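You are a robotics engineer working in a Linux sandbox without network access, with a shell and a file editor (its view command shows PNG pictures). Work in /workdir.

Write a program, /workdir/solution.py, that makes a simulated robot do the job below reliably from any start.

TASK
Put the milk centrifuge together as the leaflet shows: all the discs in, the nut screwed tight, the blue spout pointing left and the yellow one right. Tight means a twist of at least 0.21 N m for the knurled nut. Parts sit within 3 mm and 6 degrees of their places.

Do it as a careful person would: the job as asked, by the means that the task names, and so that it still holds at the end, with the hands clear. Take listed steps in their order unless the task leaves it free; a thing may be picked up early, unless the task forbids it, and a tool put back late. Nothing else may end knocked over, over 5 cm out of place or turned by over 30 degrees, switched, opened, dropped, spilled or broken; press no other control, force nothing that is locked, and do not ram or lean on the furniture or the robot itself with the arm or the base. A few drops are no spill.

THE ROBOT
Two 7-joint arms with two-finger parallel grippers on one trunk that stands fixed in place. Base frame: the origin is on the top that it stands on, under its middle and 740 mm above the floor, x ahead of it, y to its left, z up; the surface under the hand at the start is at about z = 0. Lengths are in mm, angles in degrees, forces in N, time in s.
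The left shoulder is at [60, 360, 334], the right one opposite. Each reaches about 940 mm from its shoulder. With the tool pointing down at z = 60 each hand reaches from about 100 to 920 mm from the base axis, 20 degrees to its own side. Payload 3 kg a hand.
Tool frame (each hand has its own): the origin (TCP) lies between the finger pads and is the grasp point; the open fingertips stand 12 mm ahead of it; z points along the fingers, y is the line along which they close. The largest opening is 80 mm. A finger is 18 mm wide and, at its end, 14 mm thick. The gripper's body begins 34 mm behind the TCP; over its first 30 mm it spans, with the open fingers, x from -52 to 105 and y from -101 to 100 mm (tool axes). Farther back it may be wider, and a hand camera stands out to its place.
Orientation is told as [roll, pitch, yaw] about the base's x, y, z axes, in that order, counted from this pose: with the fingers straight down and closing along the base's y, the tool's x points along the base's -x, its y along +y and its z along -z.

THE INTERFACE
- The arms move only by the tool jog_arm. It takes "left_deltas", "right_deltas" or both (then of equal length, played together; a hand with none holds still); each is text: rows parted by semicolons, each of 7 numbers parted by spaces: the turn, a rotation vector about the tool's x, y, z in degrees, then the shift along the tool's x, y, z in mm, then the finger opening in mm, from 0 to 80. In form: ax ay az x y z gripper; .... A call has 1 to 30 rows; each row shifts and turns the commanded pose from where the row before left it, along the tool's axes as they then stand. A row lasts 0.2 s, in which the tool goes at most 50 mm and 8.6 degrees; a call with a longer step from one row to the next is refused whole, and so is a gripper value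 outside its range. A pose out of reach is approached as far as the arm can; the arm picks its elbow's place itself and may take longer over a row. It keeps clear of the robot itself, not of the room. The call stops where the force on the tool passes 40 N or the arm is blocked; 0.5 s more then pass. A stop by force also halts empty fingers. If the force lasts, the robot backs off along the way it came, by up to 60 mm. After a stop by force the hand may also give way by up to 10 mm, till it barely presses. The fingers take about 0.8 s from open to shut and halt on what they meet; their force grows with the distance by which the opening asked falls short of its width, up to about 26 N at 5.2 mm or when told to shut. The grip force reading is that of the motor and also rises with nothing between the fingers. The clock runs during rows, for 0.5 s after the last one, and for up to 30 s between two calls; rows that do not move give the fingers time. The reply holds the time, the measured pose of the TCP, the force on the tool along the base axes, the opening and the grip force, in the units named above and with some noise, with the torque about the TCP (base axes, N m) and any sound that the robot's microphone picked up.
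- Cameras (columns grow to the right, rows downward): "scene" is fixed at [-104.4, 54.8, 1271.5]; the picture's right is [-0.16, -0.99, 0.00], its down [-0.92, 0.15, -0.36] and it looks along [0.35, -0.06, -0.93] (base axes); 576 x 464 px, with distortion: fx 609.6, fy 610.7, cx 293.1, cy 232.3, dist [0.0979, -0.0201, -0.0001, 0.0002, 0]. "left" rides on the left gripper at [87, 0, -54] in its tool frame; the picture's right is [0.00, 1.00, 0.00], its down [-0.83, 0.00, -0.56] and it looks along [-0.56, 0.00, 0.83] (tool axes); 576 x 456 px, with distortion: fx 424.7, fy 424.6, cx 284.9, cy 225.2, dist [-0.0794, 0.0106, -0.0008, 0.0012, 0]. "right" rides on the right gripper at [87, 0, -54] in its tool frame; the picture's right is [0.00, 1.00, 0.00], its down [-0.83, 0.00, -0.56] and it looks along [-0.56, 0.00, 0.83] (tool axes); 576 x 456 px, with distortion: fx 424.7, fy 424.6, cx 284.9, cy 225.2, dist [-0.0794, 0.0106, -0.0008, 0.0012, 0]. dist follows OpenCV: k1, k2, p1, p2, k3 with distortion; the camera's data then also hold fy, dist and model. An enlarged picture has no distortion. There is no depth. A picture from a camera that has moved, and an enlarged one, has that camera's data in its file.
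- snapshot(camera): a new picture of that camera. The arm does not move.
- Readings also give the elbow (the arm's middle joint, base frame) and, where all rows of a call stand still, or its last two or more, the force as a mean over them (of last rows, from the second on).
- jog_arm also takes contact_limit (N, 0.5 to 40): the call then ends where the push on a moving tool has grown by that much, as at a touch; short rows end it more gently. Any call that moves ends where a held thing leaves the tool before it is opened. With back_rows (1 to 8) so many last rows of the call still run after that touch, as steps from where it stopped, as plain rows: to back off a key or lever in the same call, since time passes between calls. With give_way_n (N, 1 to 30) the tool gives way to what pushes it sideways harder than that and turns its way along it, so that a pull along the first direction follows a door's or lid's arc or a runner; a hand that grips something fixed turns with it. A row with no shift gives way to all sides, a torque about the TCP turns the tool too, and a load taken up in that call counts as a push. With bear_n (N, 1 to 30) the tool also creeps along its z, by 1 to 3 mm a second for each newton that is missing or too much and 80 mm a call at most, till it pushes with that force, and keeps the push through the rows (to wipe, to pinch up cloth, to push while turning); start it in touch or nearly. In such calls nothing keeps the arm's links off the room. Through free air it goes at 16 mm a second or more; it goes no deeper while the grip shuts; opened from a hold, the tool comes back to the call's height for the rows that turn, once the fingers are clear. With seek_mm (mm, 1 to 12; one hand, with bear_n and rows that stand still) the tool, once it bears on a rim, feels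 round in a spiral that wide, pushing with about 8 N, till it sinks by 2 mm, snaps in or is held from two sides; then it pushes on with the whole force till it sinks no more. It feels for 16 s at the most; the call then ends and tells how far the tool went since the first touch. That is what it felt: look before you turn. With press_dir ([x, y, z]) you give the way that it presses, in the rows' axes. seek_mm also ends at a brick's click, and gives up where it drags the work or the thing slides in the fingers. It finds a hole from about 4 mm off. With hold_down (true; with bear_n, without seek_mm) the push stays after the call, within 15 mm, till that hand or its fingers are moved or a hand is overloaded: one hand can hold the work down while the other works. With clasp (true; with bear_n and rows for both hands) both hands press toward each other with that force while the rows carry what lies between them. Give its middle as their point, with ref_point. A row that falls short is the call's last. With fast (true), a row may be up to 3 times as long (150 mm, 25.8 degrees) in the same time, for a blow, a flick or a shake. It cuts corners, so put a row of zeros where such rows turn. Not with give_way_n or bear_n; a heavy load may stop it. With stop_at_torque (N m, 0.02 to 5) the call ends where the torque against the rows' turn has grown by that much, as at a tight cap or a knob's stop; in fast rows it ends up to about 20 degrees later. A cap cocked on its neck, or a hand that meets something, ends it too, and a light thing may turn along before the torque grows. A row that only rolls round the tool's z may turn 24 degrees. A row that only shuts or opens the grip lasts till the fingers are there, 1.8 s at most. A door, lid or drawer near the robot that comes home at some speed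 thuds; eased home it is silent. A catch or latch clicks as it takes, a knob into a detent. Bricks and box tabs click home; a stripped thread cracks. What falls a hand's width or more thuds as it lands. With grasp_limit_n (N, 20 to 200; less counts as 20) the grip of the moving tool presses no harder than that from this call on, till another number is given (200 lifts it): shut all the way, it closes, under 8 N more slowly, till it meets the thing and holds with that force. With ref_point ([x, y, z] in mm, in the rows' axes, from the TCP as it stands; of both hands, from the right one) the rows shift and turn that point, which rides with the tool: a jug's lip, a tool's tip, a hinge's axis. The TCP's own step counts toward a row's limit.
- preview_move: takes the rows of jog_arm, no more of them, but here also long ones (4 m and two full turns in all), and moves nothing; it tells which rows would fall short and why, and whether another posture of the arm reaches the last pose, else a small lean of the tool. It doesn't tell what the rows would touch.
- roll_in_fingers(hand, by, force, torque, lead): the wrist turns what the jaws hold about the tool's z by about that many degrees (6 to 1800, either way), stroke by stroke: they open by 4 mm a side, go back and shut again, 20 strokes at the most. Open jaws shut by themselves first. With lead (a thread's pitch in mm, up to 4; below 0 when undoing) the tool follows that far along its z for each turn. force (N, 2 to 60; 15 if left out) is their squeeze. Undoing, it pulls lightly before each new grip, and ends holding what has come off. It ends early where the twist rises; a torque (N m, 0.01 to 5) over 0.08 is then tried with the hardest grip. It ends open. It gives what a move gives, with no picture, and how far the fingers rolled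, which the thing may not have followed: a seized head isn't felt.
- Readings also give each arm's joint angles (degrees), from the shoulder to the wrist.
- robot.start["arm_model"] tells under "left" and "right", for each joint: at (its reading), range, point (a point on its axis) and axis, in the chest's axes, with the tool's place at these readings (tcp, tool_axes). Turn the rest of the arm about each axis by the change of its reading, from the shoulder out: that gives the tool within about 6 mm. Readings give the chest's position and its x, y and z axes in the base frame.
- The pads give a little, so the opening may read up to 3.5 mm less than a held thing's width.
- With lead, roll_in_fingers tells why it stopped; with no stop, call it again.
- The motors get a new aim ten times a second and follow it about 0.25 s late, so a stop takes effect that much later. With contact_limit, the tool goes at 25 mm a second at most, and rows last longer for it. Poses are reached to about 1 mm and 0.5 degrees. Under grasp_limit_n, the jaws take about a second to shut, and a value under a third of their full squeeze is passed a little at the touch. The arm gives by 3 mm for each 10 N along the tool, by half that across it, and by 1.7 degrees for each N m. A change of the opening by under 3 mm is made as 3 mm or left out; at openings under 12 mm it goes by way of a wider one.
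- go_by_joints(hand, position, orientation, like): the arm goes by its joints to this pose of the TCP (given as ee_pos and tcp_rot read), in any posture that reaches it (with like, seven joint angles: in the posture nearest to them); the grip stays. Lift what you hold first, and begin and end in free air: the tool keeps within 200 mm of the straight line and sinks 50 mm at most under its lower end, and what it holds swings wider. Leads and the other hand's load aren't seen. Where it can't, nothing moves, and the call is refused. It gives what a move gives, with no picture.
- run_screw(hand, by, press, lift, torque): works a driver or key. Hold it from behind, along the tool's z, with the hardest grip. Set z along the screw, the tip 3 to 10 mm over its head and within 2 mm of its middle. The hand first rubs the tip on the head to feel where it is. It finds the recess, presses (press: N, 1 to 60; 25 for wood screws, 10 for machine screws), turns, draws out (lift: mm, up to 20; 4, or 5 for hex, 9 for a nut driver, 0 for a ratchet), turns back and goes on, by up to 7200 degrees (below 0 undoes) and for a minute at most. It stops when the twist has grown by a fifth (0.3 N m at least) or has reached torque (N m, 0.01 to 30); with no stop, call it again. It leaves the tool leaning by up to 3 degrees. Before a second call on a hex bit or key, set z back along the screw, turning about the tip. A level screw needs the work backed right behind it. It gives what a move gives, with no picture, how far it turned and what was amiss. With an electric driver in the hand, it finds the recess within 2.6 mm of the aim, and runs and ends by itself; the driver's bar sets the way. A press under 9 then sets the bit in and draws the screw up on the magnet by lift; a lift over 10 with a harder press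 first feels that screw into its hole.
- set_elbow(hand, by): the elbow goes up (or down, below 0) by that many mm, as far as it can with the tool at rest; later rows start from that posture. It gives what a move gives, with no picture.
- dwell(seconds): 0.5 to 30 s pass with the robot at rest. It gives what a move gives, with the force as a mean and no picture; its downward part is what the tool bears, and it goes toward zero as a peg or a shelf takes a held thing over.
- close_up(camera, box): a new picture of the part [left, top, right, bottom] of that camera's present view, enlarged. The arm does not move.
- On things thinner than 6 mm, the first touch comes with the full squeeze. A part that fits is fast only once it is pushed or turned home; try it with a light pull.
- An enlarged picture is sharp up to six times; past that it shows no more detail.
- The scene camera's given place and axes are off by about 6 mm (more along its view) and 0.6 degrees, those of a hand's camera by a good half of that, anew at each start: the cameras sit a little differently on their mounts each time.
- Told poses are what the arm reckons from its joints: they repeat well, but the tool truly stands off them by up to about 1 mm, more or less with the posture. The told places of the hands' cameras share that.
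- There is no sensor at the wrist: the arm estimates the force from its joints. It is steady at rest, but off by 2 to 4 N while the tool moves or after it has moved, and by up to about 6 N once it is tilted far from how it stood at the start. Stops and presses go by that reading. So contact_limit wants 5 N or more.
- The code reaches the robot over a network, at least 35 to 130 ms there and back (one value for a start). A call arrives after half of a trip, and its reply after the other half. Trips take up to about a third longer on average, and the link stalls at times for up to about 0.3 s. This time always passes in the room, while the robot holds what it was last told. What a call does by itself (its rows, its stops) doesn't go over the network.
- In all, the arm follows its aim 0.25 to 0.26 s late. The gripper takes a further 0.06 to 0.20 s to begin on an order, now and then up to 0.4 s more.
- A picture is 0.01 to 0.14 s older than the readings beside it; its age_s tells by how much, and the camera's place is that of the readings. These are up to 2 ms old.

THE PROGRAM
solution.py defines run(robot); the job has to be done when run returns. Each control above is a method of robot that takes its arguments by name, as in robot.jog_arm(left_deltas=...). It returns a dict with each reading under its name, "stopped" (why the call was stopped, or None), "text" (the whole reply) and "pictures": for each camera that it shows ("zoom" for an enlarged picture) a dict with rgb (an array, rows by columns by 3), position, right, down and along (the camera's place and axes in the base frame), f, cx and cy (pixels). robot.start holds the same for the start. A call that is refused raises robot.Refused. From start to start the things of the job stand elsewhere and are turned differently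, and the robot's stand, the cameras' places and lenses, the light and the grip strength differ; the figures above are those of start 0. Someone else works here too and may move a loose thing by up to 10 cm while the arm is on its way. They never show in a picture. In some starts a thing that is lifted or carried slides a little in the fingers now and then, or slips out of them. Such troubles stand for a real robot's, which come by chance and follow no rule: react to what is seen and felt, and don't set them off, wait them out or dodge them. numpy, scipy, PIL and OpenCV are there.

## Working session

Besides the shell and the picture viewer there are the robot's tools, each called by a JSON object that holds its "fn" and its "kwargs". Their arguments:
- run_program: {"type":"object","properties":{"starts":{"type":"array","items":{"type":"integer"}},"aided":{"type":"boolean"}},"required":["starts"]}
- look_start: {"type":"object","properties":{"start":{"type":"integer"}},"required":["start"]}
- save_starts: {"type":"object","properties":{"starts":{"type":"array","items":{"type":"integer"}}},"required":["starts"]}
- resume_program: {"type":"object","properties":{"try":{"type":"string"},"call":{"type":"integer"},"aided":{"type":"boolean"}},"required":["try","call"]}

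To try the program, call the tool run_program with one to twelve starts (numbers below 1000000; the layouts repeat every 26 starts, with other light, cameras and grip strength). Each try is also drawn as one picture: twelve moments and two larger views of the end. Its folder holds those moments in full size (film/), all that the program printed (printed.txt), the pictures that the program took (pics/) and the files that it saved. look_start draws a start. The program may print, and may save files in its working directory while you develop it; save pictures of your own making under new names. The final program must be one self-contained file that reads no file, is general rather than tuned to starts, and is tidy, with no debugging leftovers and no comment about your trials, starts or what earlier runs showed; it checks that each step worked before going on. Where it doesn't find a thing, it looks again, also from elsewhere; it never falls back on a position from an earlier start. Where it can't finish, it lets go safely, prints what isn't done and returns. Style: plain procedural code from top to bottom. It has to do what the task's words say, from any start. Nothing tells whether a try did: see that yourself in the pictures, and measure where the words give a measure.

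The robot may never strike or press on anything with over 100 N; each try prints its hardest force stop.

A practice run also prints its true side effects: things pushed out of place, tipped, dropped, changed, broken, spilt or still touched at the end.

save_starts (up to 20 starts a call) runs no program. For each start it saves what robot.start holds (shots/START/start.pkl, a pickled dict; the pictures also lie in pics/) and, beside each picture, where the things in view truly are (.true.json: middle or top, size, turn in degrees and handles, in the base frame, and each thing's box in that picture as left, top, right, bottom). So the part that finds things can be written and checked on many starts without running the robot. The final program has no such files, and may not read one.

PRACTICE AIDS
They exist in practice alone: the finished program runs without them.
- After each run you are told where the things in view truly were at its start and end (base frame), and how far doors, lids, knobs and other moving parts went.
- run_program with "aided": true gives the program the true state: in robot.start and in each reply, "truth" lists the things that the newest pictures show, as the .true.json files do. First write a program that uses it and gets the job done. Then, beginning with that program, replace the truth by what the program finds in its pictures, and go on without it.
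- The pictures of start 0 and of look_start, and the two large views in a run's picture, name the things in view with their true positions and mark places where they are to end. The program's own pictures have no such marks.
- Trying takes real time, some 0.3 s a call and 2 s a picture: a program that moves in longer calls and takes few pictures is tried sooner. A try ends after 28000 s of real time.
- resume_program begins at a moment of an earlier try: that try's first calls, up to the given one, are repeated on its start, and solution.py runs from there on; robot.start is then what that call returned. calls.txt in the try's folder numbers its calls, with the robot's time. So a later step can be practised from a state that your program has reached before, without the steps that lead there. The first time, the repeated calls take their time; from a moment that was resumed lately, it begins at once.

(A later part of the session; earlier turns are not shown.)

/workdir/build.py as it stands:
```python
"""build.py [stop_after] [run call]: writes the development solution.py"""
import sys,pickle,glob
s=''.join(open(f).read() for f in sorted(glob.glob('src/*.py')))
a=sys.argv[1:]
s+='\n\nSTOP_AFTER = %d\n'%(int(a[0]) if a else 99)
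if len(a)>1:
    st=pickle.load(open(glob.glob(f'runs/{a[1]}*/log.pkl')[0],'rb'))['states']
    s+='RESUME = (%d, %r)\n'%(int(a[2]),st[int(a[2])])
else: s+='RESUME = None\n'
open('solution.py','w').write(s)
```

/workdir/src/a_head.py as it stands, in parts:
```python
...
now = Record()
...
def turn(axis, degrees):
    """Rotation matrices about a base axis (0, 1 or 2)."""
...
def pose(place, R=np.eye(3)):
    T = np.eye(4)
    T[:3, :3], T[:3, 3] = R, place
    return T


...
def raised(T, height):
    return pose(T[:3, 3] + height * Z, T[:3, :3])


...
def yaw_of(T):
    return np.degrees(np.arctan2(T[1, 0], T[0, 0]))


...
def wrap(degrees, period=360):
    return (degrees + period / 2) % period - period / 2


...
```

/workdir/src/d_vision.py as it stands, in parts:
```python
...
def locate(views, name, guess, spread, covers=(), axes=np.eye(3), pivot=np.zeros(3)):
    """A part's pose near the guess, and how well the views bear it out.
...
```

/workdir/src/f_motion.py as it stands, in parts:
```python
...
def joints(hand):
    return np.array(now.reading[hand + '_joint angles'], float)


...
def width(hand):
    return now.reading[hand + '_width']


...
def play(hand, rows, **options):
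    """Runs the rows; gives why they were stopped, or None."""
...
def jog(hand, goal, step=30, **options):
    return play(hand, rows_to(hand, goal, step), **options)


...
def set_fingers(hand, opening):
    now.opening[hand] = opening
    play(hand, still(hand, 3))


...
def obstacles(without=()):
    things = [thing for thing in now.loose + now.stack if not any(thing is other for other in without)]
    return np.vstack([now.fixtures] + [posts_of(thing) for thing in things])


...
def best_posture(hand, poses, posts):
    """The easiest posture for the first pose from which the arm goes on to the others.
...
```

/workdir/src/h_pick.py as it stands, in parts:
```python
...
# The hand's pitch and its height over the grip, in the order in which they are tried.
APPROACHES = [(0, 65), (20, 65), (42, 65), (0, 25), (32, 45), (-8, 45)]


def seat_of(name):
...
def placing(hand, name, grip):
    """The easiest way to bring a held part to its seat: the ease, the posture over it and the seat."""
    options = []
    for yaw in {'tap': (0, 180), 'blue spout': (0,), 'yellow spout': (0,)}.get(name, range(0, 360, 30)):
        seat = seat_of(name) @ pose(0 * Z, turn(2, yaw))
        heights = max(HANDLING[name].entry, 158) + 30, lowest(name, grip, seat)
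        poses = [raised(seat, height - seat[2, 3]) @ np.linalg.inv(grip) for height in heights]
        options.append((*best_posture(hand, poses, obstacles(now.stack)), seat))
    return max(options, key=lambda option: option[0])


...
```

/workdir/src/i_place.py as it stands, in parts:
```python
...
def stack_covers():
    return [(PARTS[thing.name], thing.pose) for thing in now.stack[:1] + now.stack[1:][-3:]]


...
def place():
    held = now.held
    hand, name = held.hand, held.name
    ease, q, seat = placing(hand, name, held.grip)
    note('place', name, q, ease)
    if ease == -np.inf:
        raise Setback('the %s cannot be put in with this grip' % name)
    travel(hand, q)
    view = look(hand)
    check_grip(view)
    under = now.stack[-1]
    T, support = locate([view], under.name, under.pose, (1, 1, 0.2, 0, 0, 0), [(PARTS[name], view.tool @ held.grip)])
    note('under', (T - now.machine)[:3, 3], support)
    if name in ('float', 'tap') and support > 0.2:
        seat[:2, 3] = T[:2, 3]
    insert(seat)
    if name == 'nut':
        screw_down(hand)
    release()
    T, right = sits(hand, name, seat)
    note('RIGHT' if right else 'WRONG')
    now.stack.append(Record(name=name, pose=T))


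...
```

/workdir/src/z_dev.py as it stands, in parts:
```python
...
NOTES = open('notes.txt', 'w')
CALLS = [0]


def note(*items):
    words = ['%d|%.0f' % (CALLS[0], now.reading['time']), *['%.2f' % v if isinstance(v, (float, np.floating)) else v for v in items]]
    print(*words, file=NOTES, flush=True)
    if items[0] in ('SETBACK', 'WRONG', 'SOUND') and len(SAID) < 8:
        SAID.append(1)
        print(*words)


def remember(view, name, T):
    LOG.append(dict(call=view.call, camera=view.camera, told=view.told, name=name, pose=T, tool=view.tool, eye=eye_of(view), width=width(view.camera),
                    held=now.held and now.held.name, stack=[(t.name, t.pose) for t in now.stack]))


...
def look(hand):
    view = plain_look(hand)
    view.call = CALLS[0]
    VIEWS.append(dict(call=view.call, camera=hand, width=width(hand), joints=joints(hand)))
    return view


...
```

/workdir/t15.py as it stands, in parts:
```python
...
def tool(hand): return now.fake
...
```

```bash
cd /workdir; cat v/t15c.txt; grep -n "=====\|lowered\|seated\|WRONG\|tipped\|rolled\|SETBACK\|plan\|under" runs/017_start2/notes.txt | cut -c1-190 | head -120
```

```text
1 [ 310.1 -100.4] missing [] 35s min score (0.29, 'blue spout')
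    blue spout@[371, -233, 0] d146 t0 y165: left hover 65 pitch 0 span 3 ease 95 room 66.7
     aside blue spout [600.  299.6   0. ] -120.00000000000001 87.88729046991354
    blue spout@[600, 300, 0] d494 t0 y-120: left hover 65 pitch 0 span 21 ease 99 room 67.4
    yellow spout@[157, -499, 0] d427 t0 y179: right hover 65 pitch 20 span 3 ease 54 room 99.0
    tap@[632, -560, 0] d562 t0 y131: right hover 65 pitch 0 span 13 ease 99 room 99.0
   18s
3 [310.5 -99.6] missing [] 50s min score (0.3, 'base')
    blue spout@[203, -186, 0] d138 t0 y-1: left hover 65 pitch 0 span 3 ease 93 room 12.6
     aside blue spout [600.  260.4   0. ] 7.54321208164622e-16 87.86607198610244
    blue spout@[600, 260, 0] d462 t0 y0: left hover 65 pitch 0 span 21 ease 99 room 99.0
    tap@[447, -186, 0] d161 t0 y131: right hover 65 pitch 0 span 13 ease 87 room 66.5
   22s
4 [311.2 -49.9] missing [] 36s min score (0.37, 'float')
    disc@[263, 406, 18] d458 t0 y0: right hover 65 pitch 20 span 58 ease 85 room 8.0
    disc@[332, 37, 4] d90 t10 y-0: right hover 65 pitch 20 span 58 ease 66 room -0.3
    blue spout@[149, -183, 0] d210 t0 y109: left hover 65 pitch 0 span 3 ease 94 room 86.5
     aside blue spout [560.  290.1   0. ] 150.0 87.4983169523955
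    blue spout@[560, 290, 0] d421 t0 y150: left hover 65 pitch 0 span 21 ease 100 room 62.4
    tap@[559, -138, 0] d263 t0 y135: right hover 65 pitch 0 span 43 ease 100 room 40.3
   21s
6 [309.4  48.9] missing [] 34s min score (0.31, 'chamber')
    disc@[204, 476, 2] d440 t0 y-0: left hover 65 pitch 20 span 58 ease 54 room 64.4
    blue spout@[169, -80, 0] d191 t0 y-4: right hover 65 pitch 0 span 21 ease 64 room 44.1
    tap@[587, -424, 0] d549 t0 y-3: right hover 65 pitch 0 span 13 ease 101 room 99.0
   19s
7 [ 309.5 -199.6] missing [] 37s min score (0.38, 'cone')
     aside disc [560.  280.4   0. ] -2.283535520611943e-16 87.33907044055965
    blue spout@[271, -359, 0] d164 t0 y-102: right hover 45 pitch 0 span 21 ease 41 room 90.8
    yellow spout@[101, -580, 0] d434 t0 y-5: right hover 65 pitch 20 span 3 ease 62 room 99.0
    tap@[616, -734, 0] d616 t0 y155: right hover 65 pitch 0 span 13 ease 92 room 99.0
   20s
8 [309.9  -0.5] missing [] 36s min score (0.32, 'tap')
    disc@[195, 282, -1] d305 t1 y-0: right hover 65 pitch 42 span 58 ease 61 room 18.4
    blue spout@[175, -245, 0] d280 t0 y12: left hover 65 pitch 0 span 21 ease 91 room 73.8
    tap@[537, -86, 0] d242 t0 y118: right hover 65 pitch 0 span 43 ease 99 room 57.0
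   21s
9 [309.9 -49.5] missing [] 36s min score (0.25, 'cone')
    disc@[219, 369, 0] d428 t1 y-0: right hover 45 pitch 32 span 58 ease 38 room 3.5
    blue spout@[294, -286, 0] d237 t0 y-178: left hover 65 pitch 0 span 3 ease 94 room 99.0
     aside blue spout [580.  330.5   0. ] -149.99999999999997 87.81998920173311
    blue spout@[580, 331, 0] d466 t0 y-150: left hover 65 pitch 0 span 21 ease 100 room 58.1
    tap@[571, 92, 0] d297 t0 y2: left hover 65 pitch 0 span 13 ease 99 room 62.4
   25s
10 [ 309.7 -200.4] missing [] 36s min score (0.27, 'base')
    blue spout@[271, -362, 0] d166 t0 y-66: right hover 65 pitch 0 span 21 ease 63 room 99.0
    yellow spout@[101, -495, 0] d362 t0 y-84: right hover 65 pitch 42 span 3 ease 31 room 99.0
    tap@[550, -243, 0] d244 t0 y155: left hover 65 pitch 0 span 13 ease 97 room 67.6
   19s
13 [309.6  -0.3] missing [] 36s min score (0.34, 'tap')
    disc@[248, 363, 18] d369 t0 y0: right hover 65 pitch 20 span 58 ease 56 room 8.0
    disc@[202, 489, 0] d501 t8 y0: left hover 65 pitch 42 span 58 ease 58 room 7.0
    blue spout@[224, -176, 0] d195 t0 y-138: left hover 65 pitch 0 span 3 ease 94 room 88.3
     aside blue spout [540.  339.7   0. ] -90.00000000000001 87.44377127631292
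    blue spout@[540, 340, 0] d411 t0 y-90: right hover 65 pitch 0 span 21 ease 94 room 72.7
    tap@[401, -268, 0] d282 t0 y146: left hover 65 pitch 0 span 13 ease 96 room 87.1
   20s
14 [309.6   0.3] missing [] 39s min score (0.36, 'cone')
    blue spout@[286, -212, 0] d214 t0 y97: left hover 65 pitch 0 span 3 ease 95 room 33.9
     aside blue spout [560.  400.3   0. ] 150.0 87.60446678609048
    blue spout@[560, 400, 0] d472 t0 y150: left hover 65 pitch 0 span 21 ease 96 room 56.3
    tap@[522, -30, 0] d215 t0 y100: right hover 65 pitch 0 span 13 ease 95 room 67.3
   20s
15 [ 309.9 -100.3] missing [] 39s min score (0.32, 'base')
    blue spout@[217, -233, 0] d162 t0 y-155: left hover 65 pitch 0 span 3 ease 94 room 52.5
     aside blue spout [580.  299.7   0. ] -90.00000000000001 87.92978331752165
    blue spout@[580, 300, 0] d483 t0 y-90: left hover 65 pitch 0 span 21 ease 96 room 73.8
    tap@[557, -15, 0] d262 t0 y110: left hover 65 pitch 0 span 13 ease 98 room 52.7
   15s
16 [310.3   0.6] missing [] 34s min score (0.27, 'tap')
    disc@[233, 382, 18] d389 t0 y0: right hover 65 pitch 42 span 58 ease 77 room 8.5
    disc@[208, 65, -2] d121 t1 y-0: right hover 45 pitch 32 span 58 ease 60 room 4.0
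    blue spout@[254, -165, 0] d174 t0 y-172: left hover 65 pitch 0 span 21 ease 89 room 99.0
    tap@[484, -91, 0] d196 t0 y96: right hover 65 pitch 0 span 13 ease 96 room 69.4
   25s
17 [309.5 100.3] missing [] 35s min score (0.34, 'base')
    cone@[235, 334, 0] d246 t0 y0: right hover 65 pitch 20 span 26 ease 62 room 23.7
    disc@[193, 486, -2] d403 t1 y-0: left hover 65 pitch 20 span 58 ease 52 room 73.5
    blue spout@[224, -35, 0] d160 t0 y-66: left hover 65 pitch 0 span 21 ease 75 room 84.9
    tap@[297, -246, 0] d347 t0 y114: left hover 65 pitch 0 span 13 ease 95 room 99.0
   18s
7:38|54 ===== base
11:41|88 plan base left [ 26.5  20.6   6.3 127.6  -4.2  32.   -9. ] pitch 0 span 19 98.81 50.83
23:60|107 under [ 0.1 -0.1  0. ] 0.42
26:66|117 lowered [ 0.1 -0.2 -0.2] home 0.00 [-0.7, -1.6, -1.6]
27:70|121 seated base [ 0.5 -0.4 -1.2] tilt 0.22 yaw 0.00 0.42
30:70|121 ===== ring
33:72|126 plan ring left [ -4.   23.5  -8.4 128.2  -5.6  69.7  -9. ] pitch 42 span 5.50 83.67 27.09
45:93|146 under [ 0.2 -0.1 81.8] 0.58
48:100|152 lowered [-0.3  0.1  1.5] home 1.50 [1.2, -3.3, 0.5]
49:104|156 seated ring [-0.9  0.4 -0.6] tilt 1.16 yaw -0.01 0.54
52:104|156 ===== cone
55:106|160 plan cone left [ 12.9  18.8   2.  132.4  -1.3  28.8  31. ] pitch 0 span 26.40 100.84 41.46
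67:123|178 under [-0.5  0.8 87.5] 0.37
70:131|188 lowered [ 0.3 -0.3 -0.1] home 0.00 [-1.3, -1.9, 3.0]
71:135|192 seated cone [ 1.4 -0.3 -0.8] tilt 0.12 yaw 0.00 0.39
74:135|192 ===== disc
82:140|202 plan disc right [ 47.5  47.3  28.2  90.3 -27.2  49.4 -34. ] pitch 0 span 58 91.58 6.80
94:158|222 under [ 0.5 -0.2 91.8] 0.29
97:163|228 lowered [ 0.  -0.4 21. ] home 21.16 [0.8, -0.3, 1.7]
98:167|232 seated disc [ 0.2  0.1 -0.8] tilt 0.53 yaw -0.00 0.58
101:167|232 ===== disc
107:169|236 plan disc right [ 65.3  31.4   3.7 112.2  -3.2  36.5 -49. ] pitch 0 span 58 95.68 6.80
119:186|254 under [ 0.1  0.1 94.9] 0.42
122:193|261 lowered [ 0.  -0.4 16.5] home 16.52 [0.8, 1.1, 1.9]
123:197|266 seated disc [ 0.3 -0.4 -0.5] tilt 0.54 yaw 0.00 0.52
126:197|266 ===== disc
131:199|271 plan disc right [ 67.4  68.5  -1.9  44.2   1.9  67.3 -39. ] pitch 0 span 58 94.82 6.80
143:215|290 under [ 0.5 -0.2 98.5] 0.39
146:223|299 lowered [-0.1  0.7 13.2] home 13.43 [0.7, 2.1, 0.2]
147:227|303 seated disc [-0.5 -0.3 -0.4] tilt 0.55 yaw 0.00 0.50
150:227|303 ===== disc
154:229|306 plan disc right [ 67.2  21.7  -0.7 129.4   0.6  28.9   6. ] pitch 0 span 58 96.36 6.80
166:247|323 under [ -0.7  -0.5 102.1] 0.40
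169:252|329 lowered [ 0.2  0.2 10.8] home 10.16 [1.1, 0.9, -0.1]
170:256|333 seated disc [ 0.   0.3 -0.4] tilt 0.23 yaw -0.00 0.44
173:256|333 ===== disc
177:258|337 plan disc right [61.9 47.5  3.3 83.3 -2.9 49.4 -9. ] pitch 0 span 58 92.57 5.18
189:276|355 under [ -0.2   0.3 105.6] 0.38
192:282|362 lowered [ 0.  -0.5  5.7] home 5.98 [-0.7, 1.7, 0.9]
193:286|366 seated disc [-0.7 -0.8 -0.5] tilt 0.43 yaw -0.00 0.43
196:286|366 ===== disc
199:288|370 plan disc right [ 63.2  35.4  -1.3 105.4   1.4  39.2 -14. ] pitch 0 span 58 92.82 5.01
211:306|388 under [ -0.8  -0.8 109.1] 0.39
214:311|394 lowered [-0.4  1.   3.5] home 2.97 [1.2, 1.6, 2.3]
215:315|398 seated disc [-0.5  0.5 -0.9] tilt 0.38 yaw -0.00 0.45
218:315|398 ===== disc
220:319|406 plan disc left [ -13.    10.1   17.9  159.6  153.3  -21.3 -179. ] pitch 20 span 58 60.97 10.65
231:341|435 under [ -0.    0.5 112.5] 0.47
235:346|441 lowered [ 0.5  0.2 11.2] home 0.00 [-1.2, -2.2, 1.7]
237:349|442    tipped [-1.2  0.1 -0. ]
239:355|449 lowered [-0.4  1.2  0.9] home 0.00 [-1.0, 0.1, 2.2]
240:359|454 seated disc [-1.2 -0.9 -0.8] tilt 0.16 yaw -0.00 0.43
243:359|454 ===== brass disc
245:363|462 plan brass disc right [ 48.3  27.1   5.  116.9 -11.2  55.6 -14. ] pitch 20 span 36 82.19 4.81
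257:381|480 under [ -1.3  -0.4 116.1] 0.47
260:389|488 lowered [ 0.3 -0.1 -0.5] home 0.00 [0.8, 0.3, 3.1]
261:393|492 seated brass disc [-0.4 -0.8 -1.5] tilt 0.19 yaw -0.00 0.49
264:393|492 ===== hood
266:396|499 plan hood left [  0.   21.2  -2.8 124.8   1.8  34.1 -19. ] pitch 0 span 44 101.17 99
278:414|517 under [ -1.1  -1.  119.3] 0.44
281:419|525 lowered [-0.4 -0.1 -0.6] home 0.00 [-1.2, -0.7, 4.9]
282:423|530 seated hood [ 0.3 -1.  -0.7] tilt 0.28 yaw 0.00 0.52
285:423|530 ===== nut
289:427|536 plan nut right [-20.7   9.2   1.1 154.9  -0.6  15.9 -64. ] pitch 0 span 32 98.43 37.15
301:444|554 under [-0.  -0.7 95.5] 0.46
304:450|559 lowered [-0.5 -0.4 10.9] home 10.00 [0.2, -1.0, 1.4]
305:451|619 rolled None axes: [[1.0, 0.0, 0.0], [0.0, 1.0, 0.0], [0.0, 0.0, 1.0]]; fingers rolled: 870.0; strokes: 6 [309.4  -0.1 170.5]
306:452|682 rolled None axes: [[1.0, 0.0, 0.0], [0.0, 1.0, 0.0], [0.0, 0.0, 1.0]]; fingers rolled: 900.0; strokes: 6 [309.4  -0.1 169.5]
307:453|745 rolled None axes: [[1.0, 0.0, 0.0], [0.0, 1.0, 0.0], [0.0, 0.0, 1.0]]; fingers rolled: 900.0; strokes: 6 [309.2   0.6 168.2]
308:454|806 rolled None axes: [[1.0, 0.0, 0.0], [0.0, 1.0, 0.0], [0.0, 0.0, 1.0]]; fingers rolled: 900.0; strokes: 6 [308.9   0.3 167.7]
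309:455|869 rolled None axes: [[1.0, 0.0, 0.0], [0.0, 1.0, 0.0], [0.0, 0.0, 1.0]]; fingers rolled: 890.0; strokes: 6 [310.3   0.  166.2]
310:456|931 rolled None axes: [[1.0, 0.0, 0.0], [0.0, 1.0, 0.0], [0.0, 0.0, 1.0]]; fingers rolled: 900.0; strokes: 6 [309.4   0.4 167.2]
311:457|994 rolled None axes: [[1.0, 0.0, 0.0], [0.0, 1.0, 0.0], [0.0, 0.0, 1.0]]; fingers rolled: 900.0; strokes: 6 [309.5   0.5 166.8]
312:457|994 SETBACK the nut does not get tight
335:501|1054 SETBACK something has been moved
346:523|1084 SETBACK the nut is not to be found
357:545|1115 SETBACK the nut is not to be found
368:567|1147 SETBACK the nut is not to be found
379:589|1179 SETBACK the nut is not to be found
390:611|1211 SETBACK the nut is not to be found
```

View /workdir/runs/017_start2/film.png

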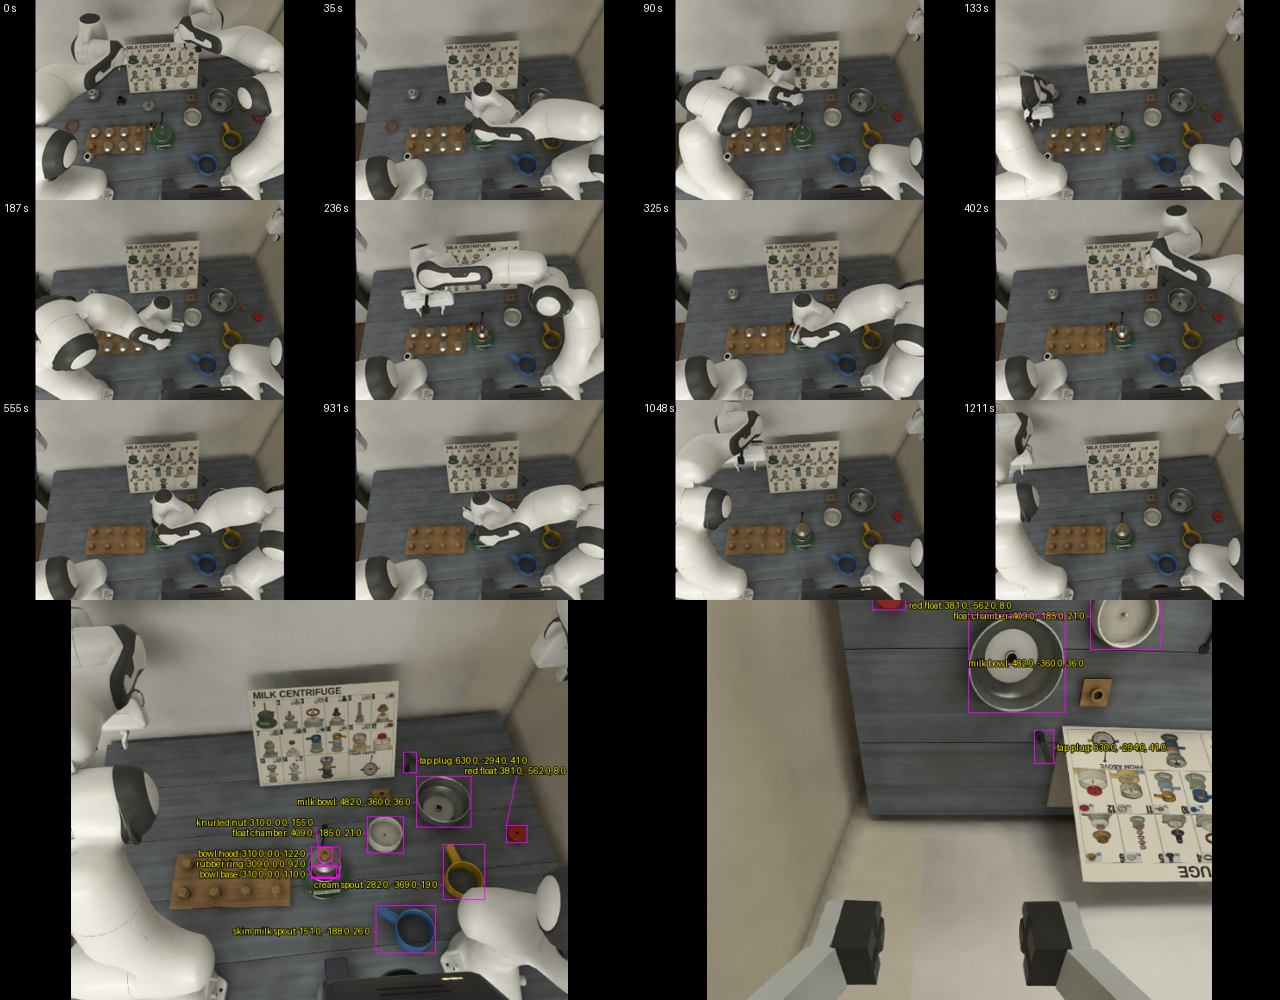

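```bash
cd /workdir && ls -la --time-style=full-iso runs/017_start2 | head -20; ls -la --time-style=full-iso runs/017_start2/pics/*.png | awk 'NR%15==1{print $7,$9}'; ls -la --time-style=full-iso v/t15c.txt; grep -n "roll" runs/017_start2/calls.txt | cut -c1-200; grep -h -B3 -A6 "rolled" runs/01[0-5]*/notes.txt | grep "rolled\|lowered" | cut -c1-260
```

```text
total 1608
drwxr-xr-x  4 agent agent    4096 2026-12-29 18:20:26.312779579 +0000 .
drwxr-xr-x 34 agent agent    4096 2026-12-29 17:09:54.332601081 +0000 ..
-rw-r--r--  1 agent agent   13365 1970-01-01 00:00:00.000000000 +0000 calls.txt
drwxr-xr-x  2 agent agent    4096 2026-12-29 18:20:26.256779576 +0000 film
-rw-r--r--  1 agent agent 1229442 1970-01-01 00:00:00.000000000 +0000 film.png
-rw-r--r--  1 agent agent  246685 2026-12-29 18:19:53.760778206 +0000 log.pkl
-rw-r--r--  1 agent agent   22056 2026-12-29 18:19:53.756778205 +0000 notes.txt
drwxr-xr-x  2 agent agent   20480 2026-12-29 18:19:53.502187716 +0000 pics
-rw-r--r--  1 agent agent     717 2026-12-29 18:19:53.756778205 +0000 printed.txt
-rw-r--r--  1 agent agent   74224 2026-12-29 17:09:54.337204101 +0000 solution.py
00:00:00.000000000 runs/017_start2/pics/000_left.png
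00:00:00.000000000 runs/017_start2/pics/037_right.png
00:00:00.000000000 runs/017_start2/pics/093_left.png
00:00:00.000000000 runs/017_start2/pics/167_right.png
00:00:00.000000000 runs/017_start2/pics/227_right.png
00:00:00.000000000 runs/017_start2/pics/288_right.png
00:00:00.000000000 runs/017_start2/pics/343_right.png
00:00:00.000000000 runs/017_start2/pics/417_right.png
00:00:00.000000000 runs/017_start2/pics/480_right.png
00:00:00.000000000 runs/017_start2/pics/540_right.png
00:00:00.000000000 runs/017_start2/pics/574_left.png
00:00:00.000000000 runs/017_start2/pics/608_right.png
00:00:00.000000000 runs/017_start2/pics/642_left.png
-rw-r--r-- 1 agent agent 5602 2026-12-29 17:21:40.204630853 +0000 v/t15c.txt
451:451 618.6 s roll_in_fingers
452:452 681.8 s roll_in_fingers
453:453 744.6 s roll_in_fingers
454:454 806.5 s roll_in_fingers
455:455 868.7 s roll_in_fingers
456:456 930.6 s roll_in_fingers
457:457 993.5 s roll_in_fingersgrep: runs/01[0-5]*/notes.txt: No such file or directory
```

```bash
cd /workdir && ls runs; grep -h "rolled\|roll" runs/01[0-5]*/printed.txt | cut -c1-330 | tail -30; sed -n 285,335p runs/017_start2/notes.txt | cut -c1-220; nproc; uptime
```

```text
002_start0
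003_start0
004_start0
005_start0
006_start0
007_start0
008_start0
008_start5
008_start7
009_start0
010_start0
011_start0
012_start0
013_start0
014_start0
015_start1
015_start2
015_start3
015_start4
016_start10
016_start11
016_start12
016_start13
016_start14
016_start15
016_start16
016_start17
016_start6
016_start7
016_start8
016_start9
017_start2
fingers rolled: 1100.0
fingers rolled: 900.0
fingers rolled: 134.0
459|608 rolled None n: [-0.1, -0.1, 334.1]; chest axes: [[1.0, 0.0, 0.0], [0.0, 1.0, 0.0], [0.0, 0.0, 1.0]]; fingers rolled: 1030.0; strokes: 7 [ 310.2 -100.1  166. ]
460|669 rolled None on: [-0.1, -0.1, 334.1]; chest axes: [[1.0, 0.0, 0.0], [0.0, 1.0, 0.0], [0.0, 0.0, 1.0]]; fingers rolled: 890.0; strokes: 6 [ 310.2 -100.   162.4]
461|730 rolled None on: [-0.1, -0.1, 334.1]; chest axes: [[1.0, 0.0, 0.0], [0.0, 1.0, 0.0], [0.0, 0.0, 1.0]]; fingers rolled: 676.0; strokes: 6 [ 310.3 -100.   160.4]
462|804 STOPPED roll_in_fingers the twist at the wrist rose to the torque asked for
462|804 rolled the twist at the wrist rose to the torque asked for .0, 0.0], [0.0, 0.0, 1.0]]; fingers rolled: 698.0; strokes: 9; stopped: the twist at the wrist rose to the torque asked for [ 310.1 -100.1  161.4]
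423|530 ===== nut
427|536    review tank 0.43 0.82
427|536    review nut 0.44 0.25
427|536    review float 0.33 0.62
427|536 plan nut right [-20.7   9.2   1.1 154.9  -0.6  15.9 -64. ] pitch 0 span 32 98.43 37.15
431|540 measured nut [ 442.2 -495.5   -0.2] [ 0.7 -0.8 -0.2] tilt 0.43 0.36
431|540    level [ 442.2 -495.6   -0. ] 0.36
433|542 measured nut [ 442.2 -495.6   -0.3] [-0.1 -0.  -0.3] tilt 0.53 0.37
433|542    level [ 441.9 -496.    -0.1] 0.36
436|545    lower  0.86
436|545 down [ 0.5 -0.1  0.9] [1.0, -0.4, 1.7]
437|547 shut 28.80 35.40 [1.1, -0.5, 1.9]
438|547 gripped [ 0.4 -1.3 14.7] [ 0.3 -1.2 -0.1] 0.41 free [-0.7 -0.   0.5] [ 0.1 -0.2 -0. ] 0.41
441|550 in hand nut same 0.44 slid 0.45 [ 0.8  0.1 -0.5] [-0.4  0.4  0. ] 28.80
441|550 place nut [ 30.9  -7.5  24.8 148.    5.7  39.  -54. ] 54.85
444|554 in hand nut same 0.38 slid 0.38 [ 0.6  0.1 -0.3] [-0.1  0.4 -0. ] 28.80
444|554 under [-0.  -0.7 95.5] 0.46
446|555 in hand nut same 0.39 slid 0.38 [0.  0.1 0. ] [-0.3  0.2 -0. ] 28.80
450|559    lower stopped in row 4 (right hand): the force on the tool changed 4.88
450|559 lowered [-0.5 -0.4 10.9] home 10.00 [0.2, -1.0, 1.4]
451|619 rolled None axes: [[1.0, 0.0, 0.0], [0.0, 1.0, 0.0], [0.0, 0.0, 1.0]]; fingers rolled: 870.0; strokes: 6 [309.4  -0.1 170.5]
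452|682 rolled None axes: [[1.0, 0.0, 0.0], [0.0, 1.0, 0.0], [0.0, 0.0, 1.0]]; fingers rolled: 900.0; strokes: 6 [309.4  -0.1 169.5]
453|745 rolled None axes: [[1.0, 0.0, 0.0], [0.0, 1.0, 0.0], [0.0, 0.0, 1.0]]; fingers rolled: 900.0; strokes: 6 [309.2   0.6 168.2]
454|806 rolled None axes: [[1.0, 0.0, 0.0], [0.0, 1.0, 0.0], [0.0, 0.0, 1.0]]; fingers rolled: 900.0; strokes: 6 [308.9   0.3 167.7]
455|869 rolled None axes: [[1.0, 0.0, 0.0], [0.0, 1.0, 0.0], [0.0, 0.0, 1.0]]; fingers rolled: 890.0; strokes: 6 [310.3   0.  166.2]
456|931 rolled None axes: [[1.0, 0.0, 0.0], [0.0, 1.0, 0.0], [0.0, 0.0, 1.0]]; fingers rolled: 900.0; strokes: 6 [309.4   0.4 167.2]
457|994 rolled None axes: [[1.0, 0.0, 0.0], [0.0, 1.0, 0.0], [0.0, 0.0, 1.0]]; fingers rolled: 900.0; strokes: 6 [309.5   0.5 166.8]
457|994 SETBACK the nut does not get tight
458|996 aside nut [ 500.  -540.4    0. ] -150.00 87.06
461|1000 in hand nut same 0.01 slid 0.02 [ 0.  -0.   1.1] [-0.1 -0.1  0. ] 44.50
464|1005    lower  0.78
469|1013    review tank 0.41 1.24
469|1013    review float 0.32 0.59
469|1013    review nut 0.02 1.42
469|1013 moved? nut [ 500.6 -540.3    0. ] [ 501.7 -539.4    0. ] 0.02
471|1014 search [ 500.6 -540.3] ['nut'] []
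473|1016 search [ 630.6 -540.3] ['nut'] []
475|1018 search [ 500.6 -410.3] ['nut'] []
477|1020 search [ 370.6 -540.3] ['nut'] []
480|1024 search [ 500.6 -670.3] ['nut'] []
482|1027 search [ 250.  -480.4] ['nut'] []
484|1030 search [ 520.  -480.4] ['nut'] []
486|1033 search [ 250.  -240.4] ['nut'] []
488|1036 search [ 520.  -240.4] ['nut'] []
490|1038 search [250.   -0.4] ['nut'] []
492|1040 search [520.   -0.4] ['nut'] []
495|1046 search [250.  239.6] ['nut'] []
497|1048 search [520.  239.6] ['nut'] []
499|1051 search [250.  479.6] ['nut'] []
501|1054 search [520.  479.6] ['nut'] []
501|1054 SETBACK something has been moved
2
 18:24:44 up  4:45,  0 users,  load average: 0.00, 0.03, 0.00
```

```bash
cd /workdir && python3 - <<'E'
s=open('src/z_dev.py').read()
s=s.replace("words = ['%d|%.0f' % (CALLS[0], now.reading['time']),","words = ['%d|%.0f|%.0f' % (CALLS[0], now.reading['time'], time.time() - T0),")
s=s.replace("CALLS = [0]\n","CALLS = [0]\nT0 = time.time()\n")
open('src/z_dev.py','w').write(s)
s=open('src/h_pick.py').read()
s=s.replace("""        options.append((*best_posture(hand, poses, obstacles(now.stack)), seat))
""","""        if name == 'nut':
            poses += [poses[1] @ pose(0 * Z, turn(2, roll)) for roll in np.linspace(0, STROKE, 6)[1:]]
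        options.append((*best_posture(hand, poses, obstacles(now.stack)), seat))
""")
s=s.replace("""(32, 45), (-8, 45)]
""","""(32, 45), (-8, 45)]
STROKE = 220
""")
open('src/h_pick.py','w').write(s)
open('src/y_exp.py','w').write('''

def roll(hand, degrees, step, **options):
    count = int(np.ceil(abs(degrees) / step))
    return play(hand, [[0, 0, degrees / count, 0, 0, 0, now.opening[hand]]] * count, **options)


def twist(hand):
    return now.reading[hand + '_ft_torque']


def screw_down(hand):
    held = now.held
    start = tool(hand)
    nut = start @ held.grip
    total = 0
    def state(*w):
        note(*w, 'tq', '%.3f %.3f %.3f' % tuple(twist(hand)), 'F', now.reading[hand + '_force'], 'w', width(hand), tool(hand)[:3, 3], joints(hand))
    state('begin')
    jog(hand, raised(start, -1.5))
    state('pressed')
    for stroke in range(22):
        y0 = yaw_of(tool(hand))
        if nut[2, 3] > 150:
            stopped = roll(hand, STROKE, 22, stop_at_torque=0.15)
            state('fast', stopped, -wrap(yaw_of(tool(hand)) - y0 + 120) + 120)
        else:
            stopped = None
            for k in range(STROKE // 20):
                stopped = roll(hand, 20, 4, stop_at_torque=0.25)
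                state('  slow', stopped, -wrap(yaw_of(tool(hand)) - y0 + 120) + 120)
                if stopped or abs(twist(hand)[2]) > 0.25:
                    break
        turned = -wrap(yaw_of(tool(hand)) - y0 + 120) + 120
        total += turned
        done = abs(twist(hand)[2]) > 0.25 and nut[2, 3] <= 150
        set_fingers(hand, 42)
        state('open')
        if done:
            return
        roll(hand, -turned, 22)
        view = look(hand)
        nut, support = locate([view], 'nut', raised(pose(nut[:3, 3]), -0.8), (1, 1, 1.5, 0, 0, 0), stack_covers())
        remember(view, 'nut', nut)
        note('nut at', '%.2f %.2f %.2f' % tuple(nut[:3, 3]), support, 'total', total)
        jog(hand, pose([*start[:2, 3], max(nut[2, 3], 148) + 13.5], start[:3, :3]))
        set_fingers(hand, 0)
        state('shut')
''')
E
python3 build.py 99 017_start2 423
```

```text
(no output)
```

{"fn": "resume_program", "kwargs": {"try": "017_start2", "call": 423}}

```text
start 2: the program ran to its end; ended at 1003 s after 395 calls; force stops 1, the hardest at 44 N; side effects: none; picture: runs/018_start2/film.png
truly, at the start (base frame, mm): bowl base middle [521.0, 61.0, 28.0], turned 174.0 degrees; rubber ring middle [432.0, 502.0, 4.0], turned -95.0 degrees; feed cone middle [568.0, 224.0, 24.0], turned -85.0 degrees; cone disc middle [249.0, 401.0, 12.0], turned 0.0 degrees; cone disc middle [290.0, 298.0, 25.0], turned -95.0 degrees; cone disc middle [283.0, 216.0, 25.0], turned -95.0 degrees; cone disc middle [277.0, 135.0, 25.0], turned -95.0 degrees; cone disc middle [378.0, 373.0, 25.0], turned -95.0 degrees; cone disc middle [371.0, 291.0, 25.0], turned -95.0 degrees; cone disc middle [365.0, 210.0, 25.0], turned -95.0 degrees; brass top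 disc middle [391.0, 55.0, 11.0], turned 77.0 degrees; bowl hood middle [622.0, 388.0, 26.0], turned 70.0 degrees; skim milk spout middle [151.0, -188.0, 26.0], turned -129.0 degrees; cream spout middle [282.0, -369.0, 19.0], turned 7.0 degrees; float chamber middle [409.0, -185.0, 21.0], turned 29.0 degrees; red float middle [381.0, -562.0, 8.0], turned -164.0 degrees
truly, at the end (base frame, mm): bowl hood middle [310.0, 0.0, 122.0], turned 9.0 degrees; skim milk spout middle [311.0, 27.0, 98.0], turned -91.0 degrees; cream spout middle [212.0, -69.0, 31.0], turned -97.0 degrees; float chamber middle [165.0, 65.0, 50.0], turned 70.0 degrees; red float middle [160.0, 67.0, 50.0], turned -99.0 degrees; milk bowl middle [117.0, 87.0, 60.0], turned 87.0 degrees; tap plug middle [380.0, 73.0, 46.0], turned -100.0 degrees; knurled nut middle [310.0, 0.0, 155.0], turned -177.0 degrees
solution.py:1570: RuntimeWarning: invalid value encountered in scalar divide
  return play(hand, [[0, 0, degrees / count, 0, 0, 0, now.opening[hand]]] * count, **options)
817|1000|1946 WRONG
```

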